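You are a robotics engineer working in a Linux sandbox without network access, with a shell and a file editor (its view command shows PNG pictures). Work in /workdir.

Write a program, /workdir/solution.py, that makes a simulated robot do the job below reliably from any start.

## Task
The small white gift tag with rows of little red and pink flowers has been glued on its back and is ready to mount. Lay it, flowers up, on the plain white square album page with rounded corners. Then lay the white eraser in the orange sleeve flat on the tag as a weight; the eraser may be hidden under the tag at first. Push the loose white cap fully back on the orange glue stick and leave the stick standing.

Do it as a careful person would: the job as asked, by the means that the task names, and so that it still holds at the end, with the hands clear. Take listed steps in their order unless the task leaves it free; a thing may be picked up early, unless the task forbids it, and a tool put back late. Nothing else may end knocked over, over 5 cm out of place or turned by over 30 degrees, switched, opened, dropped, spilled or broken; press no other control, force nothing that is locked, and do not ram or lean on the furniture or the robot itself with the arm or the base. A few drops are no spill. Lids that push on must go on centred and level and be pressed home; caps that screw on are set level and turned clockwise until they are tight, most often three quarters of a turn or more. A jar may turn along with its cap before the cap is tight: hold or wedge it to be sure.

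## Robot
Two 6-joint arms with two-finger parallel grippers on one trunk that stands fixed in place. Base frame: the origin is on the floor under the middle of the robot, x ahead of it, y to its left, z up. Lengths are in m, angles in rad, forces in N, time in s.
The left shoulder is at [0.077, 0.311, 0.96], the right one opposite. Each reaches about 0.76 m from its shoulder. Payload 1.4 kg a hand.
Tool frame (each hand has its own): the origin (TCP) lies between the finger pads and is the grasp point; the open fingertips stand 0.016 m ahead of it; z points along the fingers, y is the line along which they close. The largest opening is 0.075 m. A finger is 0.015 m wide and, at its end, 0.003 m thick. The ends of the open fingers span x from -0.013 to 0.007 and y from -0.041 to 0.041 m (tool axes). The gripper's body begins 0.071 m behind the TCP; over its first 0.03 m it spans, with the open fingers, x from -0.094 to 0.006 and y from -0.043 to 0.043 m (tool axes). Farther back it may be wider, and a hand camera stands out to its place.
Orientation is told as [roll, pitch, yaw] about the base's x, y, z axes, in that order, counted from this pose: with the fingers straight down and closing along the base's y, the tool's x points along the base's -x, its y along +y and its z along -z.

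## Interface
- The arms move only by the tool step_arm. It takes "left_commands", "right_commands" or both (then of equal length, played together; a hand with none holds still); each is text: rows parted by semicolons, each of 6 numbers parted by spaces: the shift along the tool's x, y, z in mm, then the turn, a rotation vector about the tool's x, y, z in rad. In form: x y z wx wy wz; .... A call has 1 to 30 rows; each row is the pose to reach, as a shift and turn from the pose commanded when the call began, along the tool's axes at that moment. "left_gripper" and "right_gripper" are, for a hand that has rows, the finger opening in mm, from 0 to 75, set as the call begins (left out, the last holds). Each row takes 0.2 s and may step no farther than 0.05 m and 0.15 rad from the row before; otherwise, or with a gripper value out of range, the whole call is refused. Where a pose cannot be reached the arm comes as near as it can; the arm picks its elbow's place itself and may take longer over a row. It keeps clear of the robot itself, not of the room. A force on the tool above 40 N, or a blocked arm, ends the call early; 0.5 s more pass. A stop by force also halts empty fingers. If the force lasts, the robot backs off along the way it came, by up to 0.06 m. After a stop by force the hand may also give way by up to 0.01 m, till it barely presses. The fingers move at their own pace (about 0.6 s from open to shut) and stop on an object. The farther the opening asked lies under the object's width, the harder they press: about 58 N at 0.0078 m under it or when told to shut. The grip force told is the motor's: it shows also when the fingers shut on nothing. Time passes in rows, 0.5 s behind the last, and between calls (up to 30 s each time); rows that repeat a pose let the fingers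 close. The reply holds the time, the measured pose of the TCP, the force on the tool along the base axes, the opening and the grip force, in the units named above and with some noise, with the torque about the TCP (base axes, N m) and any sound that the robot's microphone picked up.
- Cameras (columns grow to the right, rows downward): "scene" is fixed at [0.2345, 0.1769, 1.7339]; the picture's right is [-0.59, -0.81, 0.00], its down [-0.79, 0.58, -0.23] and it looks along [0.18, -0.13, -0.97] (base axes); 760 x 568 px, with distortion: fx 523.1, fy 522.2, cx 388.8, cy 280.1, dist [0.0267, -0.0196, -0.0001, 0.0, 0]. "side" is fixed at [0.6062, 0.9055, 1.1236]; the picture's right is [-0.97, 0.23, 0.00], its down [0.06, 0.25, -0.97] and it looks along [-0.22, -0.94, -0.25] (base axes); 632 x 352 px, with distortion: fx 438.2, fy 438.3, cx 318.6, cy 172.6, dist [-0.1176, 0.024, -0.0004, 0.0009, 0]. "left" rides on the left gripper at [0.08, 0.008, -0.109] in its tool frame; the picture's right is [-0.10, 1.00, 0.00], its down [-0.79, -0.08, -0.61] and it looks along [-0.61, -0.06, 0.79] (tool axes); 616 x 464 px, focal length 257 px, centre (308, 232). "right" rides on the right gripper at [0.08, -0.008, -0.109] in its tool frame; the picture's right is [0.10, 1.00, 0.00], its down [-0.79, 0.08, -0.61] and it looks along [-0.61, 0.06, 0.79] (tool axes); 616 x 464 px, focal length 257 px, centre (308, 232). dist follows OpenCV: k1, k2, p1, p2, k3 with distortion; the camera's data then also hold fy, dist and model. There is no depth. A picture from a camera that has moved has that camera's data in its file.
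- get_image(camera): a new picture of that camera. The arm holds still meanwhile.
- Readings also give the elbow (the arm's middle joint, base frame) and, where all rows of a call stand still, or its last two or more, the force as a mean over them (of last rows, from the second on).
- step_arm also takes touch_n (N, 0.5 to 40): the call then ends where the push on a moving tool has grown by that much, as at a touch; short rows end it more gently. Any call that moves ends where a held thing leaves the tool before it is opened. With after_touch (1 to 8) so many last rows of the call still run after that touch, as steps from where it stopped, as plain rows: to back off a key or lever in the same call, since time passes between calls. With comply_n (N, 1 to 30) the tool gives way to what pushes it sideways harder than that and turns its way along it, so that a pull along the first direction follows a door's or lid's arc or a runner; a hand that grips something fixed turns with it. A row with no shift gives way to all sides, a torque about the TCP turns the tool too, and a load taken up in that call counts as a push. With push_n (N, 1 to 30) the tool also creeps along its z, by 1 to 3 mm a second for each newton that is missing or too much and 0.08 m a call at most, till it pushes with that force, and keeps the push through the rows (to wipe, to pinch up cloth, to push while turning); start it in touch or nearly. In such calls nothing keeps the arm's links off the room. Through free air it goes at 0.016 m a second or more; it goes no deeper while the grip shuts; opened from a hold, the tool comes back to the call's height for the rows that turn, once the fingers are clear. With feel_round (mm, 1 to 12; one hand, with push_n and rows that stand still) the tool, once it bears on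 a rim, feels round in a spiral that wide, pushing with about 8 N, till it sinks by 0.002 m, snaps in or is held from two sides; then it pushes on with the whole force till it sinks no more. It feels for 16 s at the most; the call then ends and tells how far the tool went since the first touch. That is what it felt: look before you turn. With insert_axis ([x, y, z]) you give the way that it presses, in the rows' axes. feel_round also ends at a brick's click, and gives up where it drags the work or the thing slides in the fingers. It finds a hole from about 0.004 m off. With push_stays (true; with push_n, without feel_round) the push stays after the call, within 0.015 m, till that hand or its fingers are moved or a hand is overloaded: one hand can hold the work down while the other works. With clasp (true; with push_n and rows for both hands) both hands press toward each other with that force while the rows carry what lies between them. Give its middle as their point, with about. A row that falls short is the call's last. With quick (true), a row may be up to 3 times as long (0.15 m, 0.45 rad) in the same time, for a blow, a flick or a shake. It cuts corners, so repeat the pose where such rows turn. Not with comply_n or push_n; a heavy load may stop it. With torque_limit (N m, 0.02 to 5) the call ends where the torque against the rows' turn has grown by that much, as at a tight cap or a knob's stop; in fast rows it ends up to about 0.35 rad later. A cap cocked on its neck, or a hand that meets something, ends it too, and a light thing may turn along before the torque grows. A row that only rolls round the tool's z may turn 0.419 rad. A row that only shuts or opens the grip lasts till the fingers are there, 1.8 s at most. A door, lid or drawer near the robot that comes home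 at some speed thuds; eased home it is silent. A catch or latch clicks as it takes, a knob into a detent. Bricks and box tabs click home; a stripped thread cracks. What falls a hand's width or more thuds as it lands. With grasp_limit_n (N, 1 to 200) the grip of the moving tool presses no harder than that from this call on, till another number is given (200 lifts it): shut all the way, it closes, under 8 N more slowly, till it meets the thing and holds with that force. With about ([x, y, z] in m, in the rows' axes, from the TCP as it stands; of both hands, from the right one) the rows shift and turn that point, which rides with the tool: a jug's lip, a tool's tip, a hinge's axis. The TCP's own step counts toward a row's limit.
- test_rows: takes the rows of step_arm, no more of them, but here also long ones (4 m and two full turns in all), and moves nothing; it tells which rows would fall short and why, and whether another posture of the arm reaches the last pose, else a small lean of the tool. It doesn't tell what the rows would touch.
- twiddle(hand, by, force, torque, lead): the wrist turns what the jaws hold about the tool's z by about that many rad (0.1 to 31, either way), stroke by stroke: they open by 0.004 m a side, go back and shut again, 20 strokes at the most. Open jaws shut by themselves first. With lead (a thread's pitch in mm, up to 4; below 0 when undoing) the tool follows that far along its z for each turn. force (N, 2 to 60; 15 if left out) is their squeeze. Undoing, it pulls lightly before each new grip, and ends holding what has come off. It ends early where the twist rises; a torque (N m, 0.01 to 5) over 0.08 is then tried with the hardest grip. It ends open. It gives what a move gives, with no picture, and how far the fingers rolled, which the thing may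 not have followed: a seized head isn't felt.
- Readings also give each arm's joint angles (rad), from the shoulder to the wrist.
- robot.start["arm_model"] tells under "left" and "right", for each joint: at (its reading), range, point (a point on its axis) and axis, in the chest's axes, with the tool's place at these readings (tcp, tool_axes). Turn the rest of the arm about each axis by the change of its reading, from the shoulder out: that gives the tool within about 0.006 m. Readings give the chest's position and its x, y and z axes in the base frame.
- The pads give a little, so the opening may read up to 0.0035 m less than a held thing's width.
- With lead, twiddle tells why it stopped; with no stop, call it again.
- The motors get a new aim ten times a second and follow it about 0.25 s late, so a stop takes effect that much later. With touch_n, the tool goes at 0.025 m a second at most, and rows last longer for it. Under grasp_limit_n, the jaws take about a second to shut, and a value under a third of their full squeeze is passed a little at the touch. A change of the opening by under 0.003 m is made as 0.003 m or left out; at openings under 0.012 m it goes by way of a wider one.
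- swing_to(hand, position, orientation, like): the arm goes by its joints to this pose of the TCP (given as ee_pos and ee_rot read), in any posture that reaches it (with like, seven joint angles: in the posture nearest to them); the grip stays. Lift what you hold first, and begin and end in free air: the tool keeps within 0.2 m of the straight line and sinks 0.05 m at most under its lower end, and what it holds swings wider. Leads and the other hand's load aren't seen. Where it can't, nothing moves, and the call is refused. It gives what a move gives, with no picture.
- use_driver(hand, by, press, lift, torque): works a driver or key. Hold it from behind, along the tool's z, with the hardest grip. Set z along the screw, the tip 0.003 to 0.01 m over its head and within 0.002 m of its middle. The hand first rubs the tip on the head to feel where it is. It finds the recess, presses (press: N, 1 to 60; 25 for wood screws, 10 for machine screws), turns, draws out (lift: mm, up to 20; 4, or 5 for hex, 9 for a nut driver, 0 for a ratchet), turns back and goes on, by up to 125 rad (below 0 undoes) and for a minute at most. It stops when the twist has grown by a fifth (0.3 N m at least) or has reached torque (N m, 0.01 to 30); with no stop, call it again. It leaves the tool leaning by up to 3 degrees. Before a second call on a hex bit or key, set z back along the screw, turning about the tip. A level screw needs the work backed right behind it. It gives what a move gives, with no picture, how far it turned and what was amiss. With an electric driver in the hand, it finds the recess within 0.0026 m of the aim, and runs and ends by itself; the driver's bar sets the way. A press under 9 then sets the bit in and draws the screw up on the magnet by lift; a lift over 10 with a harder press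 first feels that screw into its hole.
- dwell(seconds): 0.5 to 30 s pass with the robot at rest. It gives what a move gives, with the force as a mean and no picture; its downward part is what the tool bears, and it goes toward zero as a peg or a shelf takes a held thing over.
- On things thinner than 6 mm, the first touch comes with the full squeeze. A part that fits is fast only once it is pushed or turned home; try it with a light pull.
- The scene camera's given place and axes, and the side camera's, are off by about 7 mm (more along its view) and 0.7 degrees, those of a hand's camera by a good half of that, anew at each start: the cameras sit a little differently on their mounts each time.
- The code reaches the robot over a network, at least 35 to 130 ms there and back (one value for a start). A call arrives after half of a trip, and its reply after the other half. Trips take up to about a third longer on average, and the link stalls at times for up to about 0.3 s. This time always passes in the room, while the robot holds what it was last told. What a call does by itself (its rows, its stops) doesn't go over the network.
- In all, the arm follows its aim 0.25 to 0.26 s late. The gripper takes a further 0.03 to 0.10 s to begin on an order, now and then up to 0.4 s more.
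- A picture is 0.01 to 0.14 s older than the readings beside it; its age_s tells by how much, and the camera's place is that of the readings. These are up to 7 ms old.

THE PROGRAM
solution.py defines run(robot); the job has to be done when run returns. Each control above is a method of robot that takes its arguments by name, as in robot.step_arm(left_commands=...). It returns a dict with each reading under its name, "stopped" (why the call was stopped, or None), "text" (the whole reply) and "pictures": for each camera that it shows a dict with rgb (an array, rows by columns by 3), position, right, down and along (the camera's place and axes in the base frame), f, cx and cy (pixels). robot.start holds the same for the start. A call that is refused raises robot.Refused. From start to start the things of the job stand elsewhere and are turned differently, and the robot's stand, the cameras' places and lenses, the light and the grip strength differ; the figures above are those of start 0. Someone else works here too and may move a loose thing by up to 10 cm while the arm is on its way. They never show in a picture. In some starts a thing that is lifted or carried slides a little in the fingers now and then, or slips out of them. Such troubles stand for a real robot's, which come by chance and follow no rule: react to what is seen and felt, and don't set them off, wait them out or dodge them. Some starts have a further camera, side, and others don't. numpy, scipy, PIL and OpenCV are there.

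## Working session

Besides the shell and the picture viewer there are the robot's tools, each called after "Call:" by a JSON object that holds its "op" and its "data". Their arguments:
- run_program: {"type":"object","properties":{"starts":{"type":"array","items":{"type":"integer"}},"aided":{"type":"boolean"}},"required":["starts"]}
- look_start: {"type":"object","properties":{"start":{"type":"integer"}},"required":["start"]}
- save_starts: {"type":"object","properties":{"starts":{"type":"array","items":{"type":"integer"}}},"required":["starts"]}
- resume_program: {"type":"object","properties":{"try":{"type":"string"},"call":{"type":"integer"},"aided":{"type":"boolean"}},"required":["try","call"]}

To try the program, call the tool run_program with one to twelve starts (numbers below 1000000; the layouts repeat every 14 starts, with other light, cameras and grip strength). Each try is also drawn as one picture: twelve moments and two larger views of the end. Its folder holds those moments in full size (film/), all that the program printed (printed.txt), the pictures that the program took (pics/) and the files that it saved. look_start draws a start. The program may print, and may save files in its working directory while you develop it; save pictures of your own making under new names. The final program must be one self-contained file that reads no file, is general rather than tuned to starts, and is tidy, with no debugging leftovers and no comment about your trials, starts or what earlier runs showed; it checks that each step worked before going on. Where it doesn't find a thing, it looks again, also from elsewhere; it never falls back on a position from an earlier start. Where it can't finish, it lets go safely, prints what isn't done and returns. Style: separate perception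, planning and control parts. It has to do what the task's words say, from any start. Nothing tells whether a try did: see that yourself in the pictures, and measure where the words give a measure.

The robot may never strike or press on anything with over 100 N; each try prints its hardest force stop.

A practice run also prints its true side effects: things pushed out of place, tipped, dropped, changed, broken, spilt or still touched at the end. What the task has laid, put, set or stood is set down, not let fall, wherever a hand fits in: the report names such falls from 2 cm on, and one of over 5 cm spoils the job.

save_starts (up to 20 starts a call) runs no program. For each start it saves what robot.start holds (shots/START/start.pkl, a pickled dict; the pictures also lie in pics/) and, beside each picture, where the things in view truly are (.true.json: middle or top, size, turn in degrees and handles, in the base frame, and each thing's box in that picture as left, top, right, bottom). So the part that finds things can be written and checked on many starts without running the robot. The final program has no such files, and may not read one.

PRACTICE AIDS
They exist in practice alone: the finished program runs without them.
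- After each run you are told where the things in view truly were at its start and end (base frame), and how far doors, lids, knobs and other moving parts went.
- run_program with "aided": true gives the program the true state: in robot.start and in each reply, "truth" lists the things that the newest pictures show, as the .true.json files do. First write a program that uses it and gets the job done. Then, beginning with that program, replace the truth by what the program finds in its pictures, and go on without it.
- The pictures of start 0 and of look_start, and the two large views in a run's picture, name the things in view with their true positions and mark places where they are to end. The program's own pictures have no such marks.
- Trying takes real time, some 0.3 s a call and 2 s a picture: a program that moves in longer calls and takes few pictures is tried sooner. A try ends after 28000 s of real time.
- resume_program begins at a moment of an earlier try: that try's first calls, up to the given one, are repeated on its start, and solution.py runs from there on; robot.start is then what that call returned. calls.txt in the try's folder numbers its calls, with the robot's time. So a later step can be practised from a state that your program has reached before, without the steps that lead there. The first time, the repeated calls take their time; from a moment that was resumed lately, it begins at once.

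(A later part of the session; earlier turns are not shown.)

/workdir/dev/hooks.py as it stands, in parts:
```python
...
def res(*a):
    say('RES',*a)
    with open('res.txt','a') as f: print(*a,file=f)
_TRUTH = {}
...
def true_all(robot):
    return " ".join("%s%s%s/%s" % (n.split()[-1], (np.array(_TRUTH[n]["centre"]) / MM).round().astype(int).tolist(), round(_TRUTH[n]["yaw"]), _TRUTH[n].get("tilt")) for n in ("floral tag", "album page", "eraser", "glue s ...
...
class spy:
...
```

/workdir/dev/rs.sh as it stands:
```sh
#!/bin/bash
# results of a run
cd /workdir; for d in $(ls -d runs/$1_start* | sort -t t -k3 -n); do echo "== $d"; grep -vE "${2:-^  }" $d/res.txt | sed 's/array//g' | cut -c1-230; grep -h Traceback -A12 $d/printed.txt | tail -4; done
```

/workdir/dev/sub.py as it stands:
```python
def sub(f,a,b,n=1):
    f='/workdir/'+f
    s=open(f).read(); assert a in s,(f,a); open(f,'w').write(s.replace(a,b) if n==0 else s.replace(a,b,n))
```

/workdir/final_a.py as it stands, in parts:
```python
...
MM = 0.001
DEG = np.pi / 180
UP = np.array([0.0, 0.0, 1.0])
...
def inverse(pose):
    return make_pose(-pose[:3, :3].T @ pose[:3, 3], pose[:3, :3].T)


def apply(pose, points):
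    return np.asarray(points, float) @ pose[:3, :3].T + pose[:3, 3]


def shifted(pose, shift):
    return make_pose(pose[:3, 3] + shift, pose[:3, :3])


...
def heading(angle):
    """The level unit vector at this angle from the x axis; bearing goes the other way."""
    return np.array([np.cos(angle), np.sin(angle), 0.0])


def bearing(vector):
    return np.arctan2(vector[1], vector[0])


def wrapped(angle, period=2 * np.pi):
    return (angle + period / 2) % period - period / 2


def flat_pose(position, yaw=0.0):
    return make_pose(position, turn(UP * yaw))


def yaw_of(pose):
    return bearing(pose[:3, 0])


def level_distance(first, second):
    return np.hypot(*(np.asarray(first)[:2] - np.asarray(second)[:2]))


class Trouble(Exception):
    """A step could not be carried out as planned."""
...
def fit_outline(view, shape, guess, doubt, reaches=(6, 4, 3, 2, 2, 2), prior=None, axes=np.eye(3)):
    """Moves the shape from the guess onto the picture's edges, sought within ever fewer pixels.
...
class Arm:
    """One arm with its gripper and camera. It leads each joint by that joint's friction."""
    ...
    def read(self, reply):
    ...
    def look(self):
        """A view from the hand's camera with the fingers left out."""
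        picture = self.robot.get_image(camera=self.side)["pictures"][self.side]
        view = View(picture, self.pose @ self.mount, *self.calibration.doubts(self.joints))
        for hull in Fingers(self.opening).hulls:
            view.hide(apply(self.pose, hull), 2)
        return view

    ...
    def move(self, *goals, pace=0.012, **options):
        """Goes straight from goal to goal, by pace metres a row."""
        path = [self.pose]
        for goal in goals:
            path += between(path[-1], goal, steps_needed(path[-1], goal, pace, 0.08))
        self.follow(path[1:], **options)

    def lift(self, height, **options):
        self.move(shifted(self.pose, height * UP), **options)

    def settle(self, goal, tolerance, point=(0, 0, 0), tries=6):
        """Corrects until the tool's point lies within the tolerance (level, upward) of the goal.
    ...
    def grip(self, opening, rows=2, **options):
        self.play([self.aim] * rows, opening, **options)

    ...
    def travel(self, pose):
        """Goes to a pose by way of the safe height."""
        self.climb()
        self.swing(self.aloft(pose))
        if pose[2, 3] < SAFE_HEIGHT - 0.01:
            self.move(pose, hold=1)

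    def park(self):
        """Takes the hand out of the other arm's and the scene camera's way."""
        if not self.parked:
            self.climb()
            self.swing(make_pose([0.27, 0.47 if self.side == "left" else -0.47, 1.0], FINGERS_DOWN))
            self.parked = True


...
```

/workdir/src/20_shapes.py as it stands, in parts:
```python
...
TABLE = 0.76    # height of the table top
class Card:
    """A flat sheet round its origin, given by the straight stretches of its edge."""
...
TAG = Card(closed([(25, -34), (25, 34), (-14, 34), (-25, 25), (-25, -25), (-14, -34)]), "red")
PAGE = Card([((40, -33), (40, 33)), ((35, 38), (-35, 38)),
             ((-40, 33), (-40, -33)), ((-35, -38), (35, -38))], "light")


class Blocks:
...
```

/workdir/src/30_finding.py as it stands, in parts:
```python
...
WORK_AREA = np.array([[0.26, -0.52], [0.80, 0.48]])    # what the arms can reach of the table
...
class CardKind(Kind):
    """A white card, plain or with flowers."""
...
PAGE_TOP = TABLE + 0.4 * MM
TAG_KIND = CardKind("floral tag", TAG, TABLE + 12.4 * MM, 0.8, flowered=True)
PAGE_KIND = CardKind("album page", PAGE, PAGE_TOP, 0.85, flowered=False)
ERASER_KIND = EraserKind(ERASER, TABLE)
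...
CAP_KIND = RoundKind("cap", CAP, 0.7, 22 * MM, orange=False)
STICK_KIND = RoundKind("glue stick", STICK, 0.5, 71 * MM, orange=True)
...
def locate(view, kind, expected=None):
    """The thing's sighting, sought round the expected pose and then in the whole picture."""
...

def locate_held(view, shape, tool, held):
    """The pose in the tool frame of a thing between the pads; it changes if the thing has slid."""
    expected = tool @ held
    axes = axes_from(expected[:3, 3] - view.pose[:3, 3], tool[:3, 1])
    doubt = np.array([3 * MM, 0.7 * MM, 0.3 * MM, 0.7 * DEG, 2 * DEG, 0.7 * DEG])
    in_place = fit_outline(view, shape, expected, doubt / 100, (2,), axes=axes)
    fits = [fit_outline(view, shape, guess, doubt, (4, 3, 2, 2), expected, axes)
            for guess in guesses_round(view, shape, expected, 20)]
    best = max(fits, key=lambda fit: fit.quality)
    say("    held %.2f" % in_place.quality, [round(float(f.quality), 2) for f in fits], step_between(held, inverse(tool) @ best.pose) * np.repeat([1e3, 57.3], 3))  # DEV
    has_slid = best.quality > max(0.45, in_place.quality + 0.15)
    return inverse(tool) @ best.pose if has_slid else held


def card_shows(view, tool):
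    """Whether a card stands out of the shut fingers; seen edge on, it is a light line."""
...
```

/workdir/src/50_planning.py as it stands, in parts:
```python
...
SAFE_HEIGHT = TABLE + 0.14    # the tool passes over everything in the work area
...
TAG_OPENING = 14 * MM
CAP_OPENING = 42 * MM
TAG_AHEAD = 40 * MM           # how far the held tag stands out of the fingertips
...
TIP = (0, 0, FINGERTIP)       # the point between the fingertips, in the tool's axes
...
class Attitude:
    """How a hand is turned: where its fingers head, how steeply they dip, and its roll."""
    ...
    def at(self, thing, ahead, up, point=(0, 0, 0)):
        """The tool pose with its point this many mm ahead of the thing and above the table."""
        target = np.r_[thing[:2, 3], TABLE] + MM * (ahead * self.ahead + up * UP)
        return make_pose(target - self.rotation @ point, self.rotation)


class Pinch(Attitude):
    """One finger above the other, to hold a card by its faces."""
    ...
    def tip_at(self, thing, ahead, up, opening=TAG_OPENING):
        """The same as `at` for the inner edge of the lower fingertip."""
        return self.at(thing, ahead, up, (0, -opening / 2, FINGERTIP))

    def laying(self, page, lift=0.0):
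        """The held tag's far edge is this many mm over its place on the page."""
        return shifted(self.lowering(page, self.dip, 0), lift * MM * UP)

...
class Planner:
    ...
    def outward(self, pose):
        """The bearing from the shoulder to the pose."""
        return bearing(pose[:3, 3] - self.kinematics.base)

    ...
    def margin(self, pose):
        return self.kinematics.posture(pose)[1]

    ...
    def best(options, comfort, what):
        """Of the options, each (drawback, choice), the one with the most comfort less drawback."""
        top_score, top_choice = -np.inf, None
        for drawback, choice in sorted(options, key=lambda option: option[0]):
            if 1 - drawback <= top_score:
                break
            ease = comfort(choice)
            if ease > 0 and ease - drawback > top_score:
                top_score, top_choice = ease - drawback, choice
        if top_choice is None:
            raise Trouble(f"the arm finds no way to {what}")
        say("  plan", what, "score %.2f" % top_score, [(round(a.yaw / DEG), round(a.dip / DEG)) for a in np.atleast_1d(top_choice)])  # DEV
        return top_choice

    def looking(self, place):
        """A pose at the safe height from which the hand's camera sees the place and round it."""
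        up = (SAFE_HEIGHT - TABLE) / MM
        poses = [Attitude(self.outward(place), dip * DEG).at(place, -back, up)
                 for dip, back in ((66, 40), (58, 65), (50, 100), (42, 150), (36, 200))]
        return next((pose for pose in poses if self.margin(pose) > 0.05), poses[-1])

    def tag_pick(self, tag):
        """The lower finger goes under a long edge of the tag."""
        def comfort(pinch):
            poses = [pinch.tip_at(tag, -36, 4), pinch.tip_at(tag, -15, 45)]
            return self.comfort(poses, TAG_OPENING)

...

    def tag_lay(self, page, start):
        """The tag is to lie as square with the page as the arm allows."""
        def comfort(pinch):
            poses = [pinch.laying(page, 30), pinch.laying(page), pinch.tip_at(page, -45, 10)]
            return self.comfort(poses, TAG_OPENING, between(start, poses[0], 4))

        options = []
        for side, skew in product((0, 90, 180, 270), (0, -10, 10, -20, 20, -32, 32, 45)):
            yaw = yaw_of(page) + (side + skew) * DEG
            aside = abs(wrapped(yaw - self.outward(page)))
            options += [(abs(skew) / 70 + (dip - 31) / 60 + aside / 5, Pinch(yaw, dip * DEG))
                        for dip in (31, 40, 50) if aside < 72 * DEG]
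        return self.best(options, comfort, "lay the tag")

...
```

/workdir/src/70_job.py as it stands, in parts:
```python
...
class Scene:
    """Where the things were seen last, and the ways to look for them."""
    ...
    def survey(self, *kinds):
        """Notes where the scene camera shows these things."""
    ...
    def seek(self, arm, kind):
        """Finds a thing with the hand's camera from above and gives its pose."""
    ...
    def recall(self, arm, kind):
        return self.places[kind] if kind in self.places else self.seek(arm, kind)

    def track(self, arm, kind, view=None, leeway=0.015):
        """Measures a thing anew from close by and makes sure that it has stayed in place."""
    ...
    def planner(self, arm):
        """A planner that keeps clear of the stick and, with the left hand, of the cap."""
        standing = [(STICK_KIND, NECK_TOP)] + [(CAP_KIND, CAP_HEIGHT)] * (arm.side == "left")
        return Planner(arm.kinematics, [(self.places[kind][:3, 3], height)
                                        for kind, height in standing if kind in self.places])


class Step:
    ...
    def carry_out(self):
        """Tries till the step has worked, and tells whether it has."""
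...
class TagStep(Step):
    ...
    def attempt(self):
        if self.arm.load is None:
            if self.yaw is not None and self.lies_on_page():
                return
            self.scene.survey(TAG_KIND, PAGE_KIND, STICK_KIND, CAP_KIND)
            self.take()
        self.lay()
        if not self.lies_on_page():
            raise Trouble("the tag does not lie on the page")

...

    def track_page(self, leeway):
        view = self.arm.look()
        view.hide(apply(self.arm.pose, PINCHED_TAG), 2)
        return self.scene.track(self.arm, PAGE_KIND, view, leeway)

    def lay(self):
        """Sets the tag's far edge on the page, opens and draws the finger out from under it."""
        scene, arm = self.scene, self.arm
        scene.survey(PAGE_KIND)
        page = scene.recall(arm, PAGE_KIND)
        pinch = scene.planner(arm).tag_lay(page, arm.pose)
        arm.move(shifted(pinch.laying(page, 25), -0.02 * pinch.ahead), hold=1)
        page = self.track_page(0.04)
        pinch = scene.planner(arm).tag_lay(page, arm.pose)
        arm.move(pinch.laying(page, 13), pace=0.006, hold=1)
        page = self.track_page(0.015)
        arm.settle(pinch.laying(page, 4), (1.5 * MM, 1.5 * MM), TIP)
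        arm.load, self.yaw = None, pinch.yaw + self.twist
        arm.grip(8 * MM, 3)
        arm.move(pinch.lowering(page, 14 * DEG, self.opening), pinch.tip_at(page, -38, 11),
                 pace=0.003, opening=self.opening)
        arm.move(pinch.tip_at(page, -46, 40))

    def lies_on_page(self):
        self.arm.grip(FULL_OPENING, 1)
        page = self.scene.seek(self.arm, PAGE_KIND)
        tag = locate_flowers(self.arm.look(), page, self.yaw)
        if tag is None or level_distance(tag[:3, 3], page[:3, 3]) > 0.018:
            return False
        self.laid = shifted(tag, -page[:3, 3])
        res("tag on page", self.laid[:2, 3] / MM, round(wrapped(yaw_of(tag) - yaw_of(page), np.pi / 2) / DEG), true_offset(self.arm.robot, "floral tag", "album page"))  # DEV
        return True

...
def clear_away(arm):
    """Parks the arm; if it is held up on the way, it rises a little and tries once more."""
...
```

```bash
cd /workdir; rm -rf src_v4; cp -r src src_v4; python3 - <<'E'
import sys; sys.path.insert(0,'dev')
from sub import sub
sub('src/20_shapes.py','''             ((-40, 33), (-40, -33)), ((-35, -38), (35, -38))], "light")
''','''             ((-40, 33), (-40, -33)), ((-35, -38), (35, -38))], "light")
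TABLE_EDGE = Card([((0, 150), (0, -150))], "any")    # its x axis points into the table
''')
sub('src/30_finding.py','''PAGE_KIND = CardKind(''','''FALLEN_TAG_KIND = CardKind("floral tag", TAG, PAGE_TOP, 0.8, flowered=True)
PAGE_KIND = CardKind(''')
sub('src/30_finding.py','''def locate_held(''','''def locate_table_edge(view, place):
    """The sighting of the first long edge on the way from the place to the robot, or None."""
    doubt = np.r_[10 * MM, [1e-4] * 4, 3 * DEG]
    fits = (fit_outline(view, TABLE_EDGE, flat_pose([x, place[1, 3], TABLE]), doubt)
            for x in np.arange(place[0, 3], WORK_AREA[0, 0], -8 * MM))
    return next((fit for fit in fits if fit.support > 0.65 and fit.visible > 0.5), None)


def locate_held(''')
sub('src/50_planning.py','''        """The tool pose with its point this many mm ahead of the thing and above the table."""
        target = np.r_[thing[:2, 3], TABLE] + MM''','''        """The tool pose with its point this many mm ahead of the thing's origin and above it."""
        target = thing[:3, 3] + MM''')
sub('src/50_planning.py','''[(round(a.yaw / DEG), round(a.dip / DEG)) for a in np.atleast_1d(top_choice)])''','''[(round(a.yaw / DEG), round(a.dip / DEG)) for a in np.ravel(top_choice) if hasattr(a, "dip")])''')
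sub('src/50_planning.py','''        up = (SAFE_HEIGHT - TABLE) / MM
''','''        up = (SAFE_HEIGHT - place[2, 3]) / MM
''')
sub('src/50_planning.py','''poses = [pinch.tip_at(tag, -36, 4), pinch.tip_at(tag, -15, 45)]''','''poses = [pinch.tip_at(tag, -36, -8.4), pinch.tip_at(tag, -15, 33)]''')
sub('src/50_planning.py','''    def tag_lay(self''','''    def tag_berth(self, tag, edge, others):
        """A pose to draw the tag to, past the others, in which it overhangs the table's edge."""
        def comfort(berth):
            way = np.linspace(tag[:3, 3], berth[:3, 3], 12)[3:]
            room = min(level_distance(point, other[:3, 3]) for point in way for other in others)
            reach = self.margin(Pinch(yaw_of(berth), 35 * DEG).tip_at(berth, -40, -8))
            return min(1, room / 0.1, reach / 0.15)

        abreast = apply(inverse(edge), tag[:3, 3])[1]
        options = [(2 * abs(aside), edge @ flat_pose([9 * MM, abreast + aside, 0]))
                   for aside in np.arange(-10, 11) * 0.02]
        return self.best(options, comfort, "draw the tag to the table's edge")

    def tag_stroke(self, tag, berth):
        """The start and the end for fingertips that press on the tag. It follows them half way."""
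        toward = heading(bearing(berth[:3, 3] - tag[:3, 3]))
        length = min(level_distance(berth[:3, 3], tag[:3, 3]) + 0.02, 0.075)
        twist = np.clip(wrapped(yaw_of(berth) - yaw_of(tag), np.pi), -20 * DEG, 20 * DEG)
        ends = [(self.outward(tag) - twist, shifted(tag, -0.012 * toward)),
                (self.outward(tag) + twist, shifted(tag, (length - 0.012) * toward))]
        options = [((70 - dip) / 60,
                    [Attitude(yaw, dip * DEG).at(place, 0, -6, TIP) for yaw, place in ends])
                   for dip in (70, 62, 55, 48)]
        return self.best(options, lambda poses: self.comfort(poses, STROKE_OPENING), "draw the tag")

    def tag_lay(self''')
sub('src/50_planning.py','''CAP_OPENING = 42''','''STROKE_OPENING = 22 * MM
CAP_OPENING = 42''')
s=open('src/70_job.py').read()
a=s.index('            self.scene.survey(TAG_KIND, PAGE_KIND, STICK_KIND, CAP_KIND)'); b=s.index('    def track_page')
s=s[:a]+'''            if self.arm.source is not None:
                self.arm.park()
            view = self.scene.survey(TAG_KIND, PAGE_KIND, STICK_KIND, CAP_KIND)
            bare_eraser = locate(view, ERASER_KIND)
            if bare_eraser:
                self.draw_to_edge(view, bare_eraser.pose)
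                self.take(FALLEN_TAG_KIND, (8, 18))
            else:
                self.take(TAG_KIND, (3, 8))
        self.lay()
        if not self.lies_on_page():
            raise Trouble("the tag does not lie on the page")

    def draw_to_edge(self, view, eraser):
        """A tag that has fallen on the table is drawn along till it overhangs the table's edge."""
        scene, arm = self.scene, self.arm
        others = [eraser, scene.recall(arm, PAGE_KIND)]
        edge = locate_table_edge(view, eraser)
        arm.grip(STROKE_OPENING, 1)
        for _ in range(16):
            tag = scene.seek(arm, FALLEN_TAG_KIND)
            edge = locate_table_edge(arm.look(), tag) or edge
            if not edge:
                break
            berth = scene.planner(arm).tag_berth(tag, edge.pose, others)
            ahead, aside, _ = apply(inverse(berth), tag[:3, 3])
            skew = wrapped(yaw_of(tag) - yaw_of(berth), np.pi)
            res("  stroke", round(ahead / MM), round(aside / MM), round(skew / DEG), "edge", edge.position.round(3), "%.2f" % edge.support, true_all(arm.robot)[:30])  # DEV
            if ahead < 3 * MM and abs(aside) < 0.03 and abs(skew) < 15 * DEG:
                return
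            start, end = scene.planner(arm).tag_stroke(tag, berth)
            arm.move(shifted(start, 0.03 * UP), hold=1)
            arm.move(start, end, pace=0.006, hold=1)
            arm.lift(0.03, pace=0.006)
        raise Trouble("the fallen tag does not get to the table's edge")

    def take(self, kind, rise):
        """Slips one finger under the overhanging edge, and pinches while that finger rises by so
        many mm ahead and up."""
        scene, arm = self.scene, self.arm
        tag = scene.seek(arm, kind)
        if kind is TAG_KIND:
            scene.places[ERASER_KIND] = flat_pose([*tag[:2, 3], TABLE], yaw_of(tag) + np.pi / 2)
        arm.grip(self.opening, 1)
        arm.travel(scene.planner(arm).tag_pick(tag).tip_at(tag, -42, 18))
        tag = scene.track(arm, kind, leeway=0.025)
        pinch = scene.planner(arm).tag_pick(tag)
        arm.settle(pinch.tip_at(tag, -36, -8), (1.5 * MM, 1.2 * MM))
        tag = scene.track(arm, kind)
        arm.settle(pinch.tip_at(tag, -34, -8), (1.5 * MM, 1.0 * MM))
        arm.move(pinch.tip_at(tag, -15, -8), pace=0.004)
        arm.move(pinch.tip_at(tag, -13.5, -2.5), pace=0.003)
        arm.move(shifted(arm.pose, MM * (rise[0] * pinch.ahead + rise[1] * UP)), pace=0.003,
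                 hold=2, opening=0, grasp_limit_n=10)
        source = arm.pose
        arm.lift(25 * MM, pace=0.006, hold=1)
        if not card_shows(arm.look(), arm.pose):
            raise Trouble("the tag is not between the fingers")
        arm.load, arm.source = np.eye(4), source
        self.twist = yaw_of(scene.places.pop(kind)) - pinch.yaw

'''+s[b:]
s=s.replace('arm.settle(pinch.laying(page, 4), (1.5','arm.settle(pinch.laying(page, 4.5), (1.5').replace('page[:3, 3]) > 0.018:','page[:3, 3]) > 0.028:')
open('src/70_job.py','w').write(s)
E
cat > dev/x13.py <<'E'
# the tag is dropped on the way; only the tag step runs
PAGES=[(501,-4),(464,-14),(594,105),(531,76),(586,-77),(452,8),(531,-38),(446,28),(571,95),(499,16),(482,-49),(523,34),(674,-7),(559,62)]
_lay=TagStep.lay; _n=[0]
def lay(s):
    _n[0]+=1
    if _n[0]==1:
        arm=s.arm; d=(s.scene.places[PAGE_KIND][:3,3]-np.array(_TRUTH['eraser']['centre']))*[1,1,0]; L=np.linalg.norm(d)
        arm.move(shifted(arm.pose,d/L*max(.075,L*.5-.01)),hold=1); arm.grip(30*MM,4); arm.move(shifted(arm.pose,[-.02,0,0])); arm.grip(0,5); arm.look(); res('INJECT drop',true_all(arm.robot))
    _lay(s)
TagStep.lay=lay
def run(robot):
    robot = spy(robot)
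    scene, left, right = Scene(robot), Arm(robot, "left"), Arm(robot, "right")
    clear_away(right); TagStep(scene, left).carry_out(); clear_away(left); scene.survey(); res("END", true_all(robot))
E
./mk.sh dev/x13.py
```

```text
(no output)
```

Call:
{"op": "run_program", "data": {"starts": [0,4,9], "aided": true}}

```text
start 0: the program ran to its end; ended at 324 s after 301 calls; force stops 0; side effects: tag floral on the floor; tag floral was dropped, not set down; picture: runs/053_start0/film.png
truly, at the start (base frame, m): floral tag middle [0.549, 0.26, 0.772], turned -90.0 degrees; album page middle [0.501, -0.004, 0.76], turned -84.0 degrees; eraser middle [0.55, 0.26, 0.766], turned -90.0 degrees; glue stick middle [0.564, -0.086, 0.803], turned 30.0 degrees; glue stick cap middle [0.49, -0.15, 0.777], turned -90.0 degrees; glue core middle [0.564, -0.086, 0.823], slid to -0.0 (shut 0.0, open 0.012); glue stick knob middle [0.564, -0.086, 0.764], turned to -0.0 degrees (shut 0.0, open 720.0)
truly, at the end (base frame, m): floral tag middle [0.26, 0.142, 0.0], turned -157.0 degrees; album page middle [0.501, -0.004, 0.76], turned -84.0 degrees; eraser middle [0.551, 0.26, 0.766], turned -90.0 degrees; glue stick middle [0.564, -0.086, 0.803], turned 30.0 degrees; glue stick cap middle [0.49, -0.15, 0.777], turned -90.0 degrees
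truly, parts that move: glue core slides from 0 (shut) to 12 (open) mm: -0 at the start, -0 to -0 on the way, -0 at the end; glue stick knob turns from 0 (shut) to 720 (open) degrees: -0 at the start, -0 to -0 on the way, -0 at the end; clip jaw turns from 0 (shut) to 32 (open) degrees: 2 at the start, 2 to 2 on the way, 2 at the end; tag end turns from 0 (shut) to 80 (open) degrees: 0 at the start, 0 to 0 on the way, 0 at the end; tin lid turns from 0 (shut) to 115 (open) degrees: -0 at the start, -0 to -0 on the way, -0 at the end; booklet cover turns from 0 (shut) to 178 (open) degrees: -0 at the start, -0 to -0 on the way, -0 at the end; tag end turns from 0 (shut) to 80 (open) degrees: -0 at the start, -0 to -0 on the way, -0 at the end; tag end turns from 0 (shut) to 80 (open) degrees: -0 at the start, -0 to -0 on the way, -0 at the end
Not done: laying the tag on the page, because the floral tag is not to be seen.

start 4: the program ran to its end; ended at 200 s after 151 calls; force stops 0; side effects: none; picture: runs/053_start4/film.png
truly, at the start (base frame, m): floral tag middle [0.499, 0.21, 0.772], turned -90.0 degrees; album page middle [0.586, -0.077, 0.76], turned -80.0 degrees; eraser middle [0.5, 0.21, 0.766], turned -90.0 degrees; glue stick middle [0.453, -0.326, 0.803], turned -100.0 degrees; glue core middle [0.453, -0.326, 0.823], slid to -0.0 (shut 0.0, open 0.012); glue stick cap middle [0.44, -0.2, 0.777], turned -90.0 degrees; glue stick knob middle [0.453, -0.326, 0.764], turned to -0.0 degrees (shut 0.0, open 720.0); plain gift tag middle [0.683, 0.415, 0.76], turned 121.0 degrees
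truly, at the end (base frame, m): floral tag middle [0.591, -0.077, 0.761], turned -90.0 degrees; album page middle [0.585, -0.077, 0.76], turned -80.0 degrees; eraser middle [0.5, 0.21, 0.766], turned -90.0 degrees; glue stick middle [0.453, -0.326, 0.803], turned -100.0 degrees; glue core middle [0.453, -0.326, 0.823], slid to -0.0 (shut 0.0, open 0.012); glue stick knob middle [0.453, -0.326, 0.764], turned to -0.0 degrees (shut 0.0, open 720.0); glue stick cap middle [0.44, -0.2, 0.777], turned -90.0 degrees
truly, parts that move: glue core slides from 0 (shut) to 12 (open) mm: -0 at the start, -0 to -0 on the way, -0 at the end; glue stick knob turns from 0 (shut) to 720 (open) degrees: -0 at the start, -0 to -0 on the way, -0 at the end; clip jaw turns from 0 (shut) to 32 (open) degrees: 2 at the start, 2 to 2 on the way, 2 at the end; tag end turns from 0 (shut) to 80 (open) degrees: 0 at the start, 0 to 0 on the way, -0 at the end; tin lid turns from 0 (shut) to 115 (open) degrees: -0 at the start, -0 to -0 on the way, -0 at the end; booklet cover turns from 0 (shut) to 178 (open) degrees: -0 at the start, -0 to -0 on the way, -0 at the end; tag end turns from 0 (shut) to 80 (open) degrees: 0 at the start, 0 to 0 on the way, 0 at the end; tag end turns from 0 (shut) to 80 (open) degrees: -0 at the start, -0 to -0 on the way, -0 at the end

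start 9: the program ran to its end; ended at 283 s after 233 calls; force stops 0; side effects: none; picture: runs/053_start9/film.png
truly, at the start (base frame, m): floral tag middle [0.449, 0.26, 0.772], turned -90.0 degrees; album page middle [0.499, 0.016, 0.76], turned 67.0 degrees; eraser middle [0.45, 0.26, 0.766], turned -90.0 degrees; glue stick middle [0.445, -0.126, 0.803], turned -148.0 degrees; glue core middle [0.445, -0.126, 0.823], slid to -0.0 (shut 0.0, open 0.012); glue stick cap middle [0.39, -0.15, 0.777], turned -90.0 degrees; glue stick knob middle [0.445, -0.126, 0.764], turned to -0.0 degrees (shut 0.0, open 720.0); plain gift tag middle [0.633, 0.465, 0.76], turned 121.0 degrees; tag end middle [0.656, 0.479, 0.76], turned to 0.0 degrees (shut 0.0, open 80.0)
truly, at the end (base frame, m): floral tag middle [0.327, 0.128, 0.76], turned -90.0 degrees; album page middle [0.499, 0.016, 0.76], turned 67.0 degrees; eraser middle [0.45, 0.26, 0.766], turned -90.0 degrees; glue stick middle [0.445, -0.126, 0.803], turned -148.0 degrees; glue stick cap middle [0.39, -0.15, 0.777], turned -90.0 degrees; glue core middle [0.445, -0.126, 0.823], slid to -0.0 (shut 0.0, open 0.012); rubber stamp middle [0.65, -0.46, 0.792], turned -80.0 degrees; glue stick knob middle [0.445, -0.126, 0.764], turned to -0.0 degrees (shut 0.0, open 720.0)
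truly, parts that move: glue core slides from 0 (shut) to 12 (open) mm: -0 at the start, -0 to -0 on the way, -0 at the end; glue stick knob turns from 0 (shut) to 720 (open) degrees: -0 at the start, -0 to -0 on the way, -0 at the end; tag end turns from 0 (shut) to 80 (open) degrees: 0 at the start, 0 to 0 on the way, -0 at the end; clip jaw turns from 0 (shut) to 32 (open) degrees: 2 at the start, 2 to 2 on the way, 2 at the end; tag end turns from 0 (shut) to 80 (open) degrees: 0 at the start, 0 to 0 on the way, 0 at the end; tin lid turns from 0 (shut) to 115 (open) degrees: -0 at the start, -0 to -0 on the way, -0 at the end; booklet cover turns from 0 (shut) to 178 (open) degrees: -0 at the start, -0 to -0 on the way, -0 at the end; tag end turns from 0 (shut) to 80 (open) degrees: -0 at the start, -0 to -0 on the way, -0 at the end
Not done: laying the tag on the page, because the left hand does not get to its place.
```

```bash
cd /workdir; dev/rs.sh 053 'rests' | cut -c1-170
```

```text
== runs/053_start0
INJECT drop tag[540,139,760]-92/0 page[501,-4,760]-84/0 eraser[551,260,766]-90/0 stick[564,-86,803]30/0 cap[490,-150,777]-90/0
TROUBLE the tag does not lie on the page tag[540,139,760]-92/0 page[501,-4,760]-84/0 eraser[551,260,766]-90/0 stick[564,-86,803]30/0 cap[490,-150,777]-90/0
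  stroke 110 0 -1 edge [0.42 0.26 0.76] 1.00 tag[540,139,760]-92/0 page[501
  stroke 88 0 -1 edge [0.42 0.26 0.76] 1.00 tag[519,141,760]-92/0 page[501
  stroke 58 0 0 edge [0.42 0.26 0.76] 1.00 tag[489,142,760]-91/0 page[501
  stroke 37 0 0 edge [0.41 0.14 0.76] 1.00 tag[457,141,760]-90/0 page[501
  stroke 16 0 1 edge [0.4  0.14 0.76] 0.88 tag[432,139,760]-90/0 page[501
  stroke 7 0 0 edge [0.4  0.14 0.76] 0.65 tag[419,138,760]-90/0 page[501
TROUBLE the floral tag is not to be seen tag[260,142,0]-157/180 page[501,-4,760]-84/0 eraser[551,260,766]-90/0 stick[564,-86,803]30/0 cap[490,-150,777]-90/0
TROUBLE the floral tag is not to be seen tag[260,142,0]-157/180 page[501,-4,760]-84/0 eraser[551,260,766]-90/0 stick[564,-86,803]30/0 cap[490,-150,777]-90/0
TROUBLE the floral tag is not to be seen tag[260,142,0]-157/180 page[501,-4,760]-84/0 eraser[551,260,766]-90/0 stick[564,-86,803]30/0 cap[490,-150,777]-90/0
TROUBLE the floral tag is not to be seen tag[260,142,0]-157/180 page[501,-4,760]-84/0 eraser[551,260,766]-90/0 stick[564,-86,803]30/0 cap[490,-150,777]-90/0
TROUBLE the floral tag is not to be seen tag[260,142,0]-157/180 page[501,-4,760]-84/0 eraser[551,260,766]-90/0 stick[564,-86,803]30/0 cap[490,-150,777]-90/0
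END tag[260,142,0]-157/180 page[501,-4,760]-84/0 eraser[551,260,766]-90/0 stick[564,-86,803]30/0 cap[490,-150,777]-90/0
== runs/053_start4
INJECT drop tag[550,70,760]-97/0 page[586,-77,760]-80/0 eraser[500,210,766]-90/0 stick[453,-326,803]-100/0 cap[440,-200,777]-90/0
TROUBLE the tag does not lie on the page tag[550,70,760]-97/0 page[586,-77,760]-80/0 eraser[500,210,766]-90/0 stick[453,-326,803]-100/0 cap[440,-200,777]-90/0
  stroke 167 0 -6 edge [0.38 0.2  0.76] 0.99 tag[550,70,760]-97/0 page[586,
  stroke 136 0 -1 edge [0.38 0.2  0.76] 0.99 tag[518,71,760]-92/0 page[586,
  stroke 99 0 1 edge [0.38 0.2  0.76] 0.99 tag[481,69,760]-90/0 page[586,
  stroke 59 0 0 edge [0.38 0.2  0.76] 0.99 tag[441,68,760]-91/0 page[586,
  stroke 22 0 0 edge [0.37 0.06 0.76] 1.00 tag[402,64,760]-91/0 page[586,
  stroke 18 0 0 edge [0.36 0.06 0.76] 1.00 tag[385,61,760]-90/0 page[586,
  stroke -9 0 0 edge [0.37 0.06 0.76] 0.78 tag[370,59,760]-90/0 page[586,
tag on page [ 6.05 -2.2 ] -10 ('true', ([6., 0., 1.]), -90.0, -80.0)
END tag[591,-77,761]-90/0 page[585,-77,760]-80/0 eraser[500,210,766]-90/0 stick[453,-326,803]-100/0 cap[440,-200,777]-90/0
== runs/053_start9
INJECT drop tag[462,142,760]-90/0 page[499,16,760]67/0 eraser[450,260,766]-90/0 stick[445,-126,803]-148/0 cap[390,-150,777]-90/0
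TROUBLE the tag does not lie on the page tag[462,142,760]-90/0 page[499,16,760]67/0 eraser[450,260,766]-90/0 stick[445,-126,803]-148/0 cap[390,-150,777]-90/0
  stroke 133 0 0 edge [0.32 0.24 0.76] 1.00 tag[462,142,760]-90/0 page[499
  stroke 96 0 1 edge [0.32 0.24 0.76] 1.00 tag[425,142,760]-90/0 page[499
  stroke 58 0 1 edge [0.32 0.24 0.76] 1.00 tag[386,139,760]-90/0 page[499
  stroke 17 0 -1 edge [0.32 0.13 0.76] 0.87 tag[346,135,760]-92/0 page[499
  stroke 4 0 0 edge [0.32 0.13 0.76] 0.89 tag[333,130,760]-90/0 page[499
  stroke -1 0 1 edge [0.32 0.12 0.76] 0.83 tag[327,128,760]-90/0 page[499
TROUBLE the left hand does not get to its place tag[327,128,760]-90/0 page[499,16,760]67/0 eraser[450,260,766]-90/0 stick[445,-126,803]-148/0 cap[390,-150,777]-90/0
  stroke -1 0 1 edge [0.32 0.12 0.76] 0.86 tag[327,128,760]-90/0 page[499
TROUBLE the left hand does not get to its place tag[327,128,760]-90/0 page[499,16,760]67/0 eraser[450,260,766]-90/0 stick[445,-126,803]-148/0 cap[390,-150,777]-90/0
  stroke -1 0 1 edge [0.32 0.12 0.76] 0.83 tag[327,128,760]-90/0 page[499
TROUBLE the left hand does not get to its place tag[327,128,760]-90/0 page[499,16,760]67/0 eraser[450,260,766]-90/0 stick[445,-126,803]-148/0 cap[390,-150,777]-90/0
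  stroke -1 0 1 edge [0.32 0.12 0.76] 0.83 tag[327,128,760]-90/0 page[499
TROUBLE the left hand does not get to its place tag[327,128,760]-90/0 page[499,16,760]67/0 eraser[450,260,766]-90/0 stick[445,-126,803]-148/0 cap[390,-150,777]-90/0
  stroke -1 0 1 edge [0.32 0.12 0.76] 0.83 tag[327,128,760]-90/0 page[499
TROUBLE the left hand does not get to its place tag[327,128,760]-90/0 page[499,16,760]67/0 eraser[450,260,766]-90/0 stick[445,-126,803]-148/0 cap[390,-150,777]-90/0
END tag[327,128,760]-90/0 page[499,16,760]67/0 eraser[450,260,766]-90/0 stick[445,-126,803]-148/0 cap[390,-150,777]-90/0
```

```bash
cd /workdir; ls; wc -l src/*; ls runs 2>/dev/null | tail; cat mkfinal.sh mk.sh
```

```text
__pycache__
crops.py
dev
final_a.py
mk.sh
mkfinal.sh
mont.py
pics
plot.py
runs
shots
solution.py
src
src_v1
src_v2
src_v3
src_v4
start0
summ.py
v
  111 src/00_geometry.py
  228 src/10_vision.py
  144 src/20_shapes.py
  288 src/30_finding.py
  113 src/40_kinematics.py
  211 src/50_planning.py
  181 src/60_control.py
  527 src/70_job.py
 1803 total
051_start0
051_start3
051_start4
051_start6
052_start0
052_start12
052_start4
053_start0
053_start4
053_start9
#!/bin/bash
# the final program: the sources without the lines that only serve development
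cd /workdir; cat src/[0-9]*.py | grep -v '# DEV$' > solution.py; python3 -m py_compile solution.py && python3 dev/lint.py
#!/bin/bash
# usage: mk.sh [experiment.py]   development build with logging hooks
cd /workdir; cat src/[0-9]*.py dev/hooks.py $1 > solution.py; python3 -m py_compile solution.py
```

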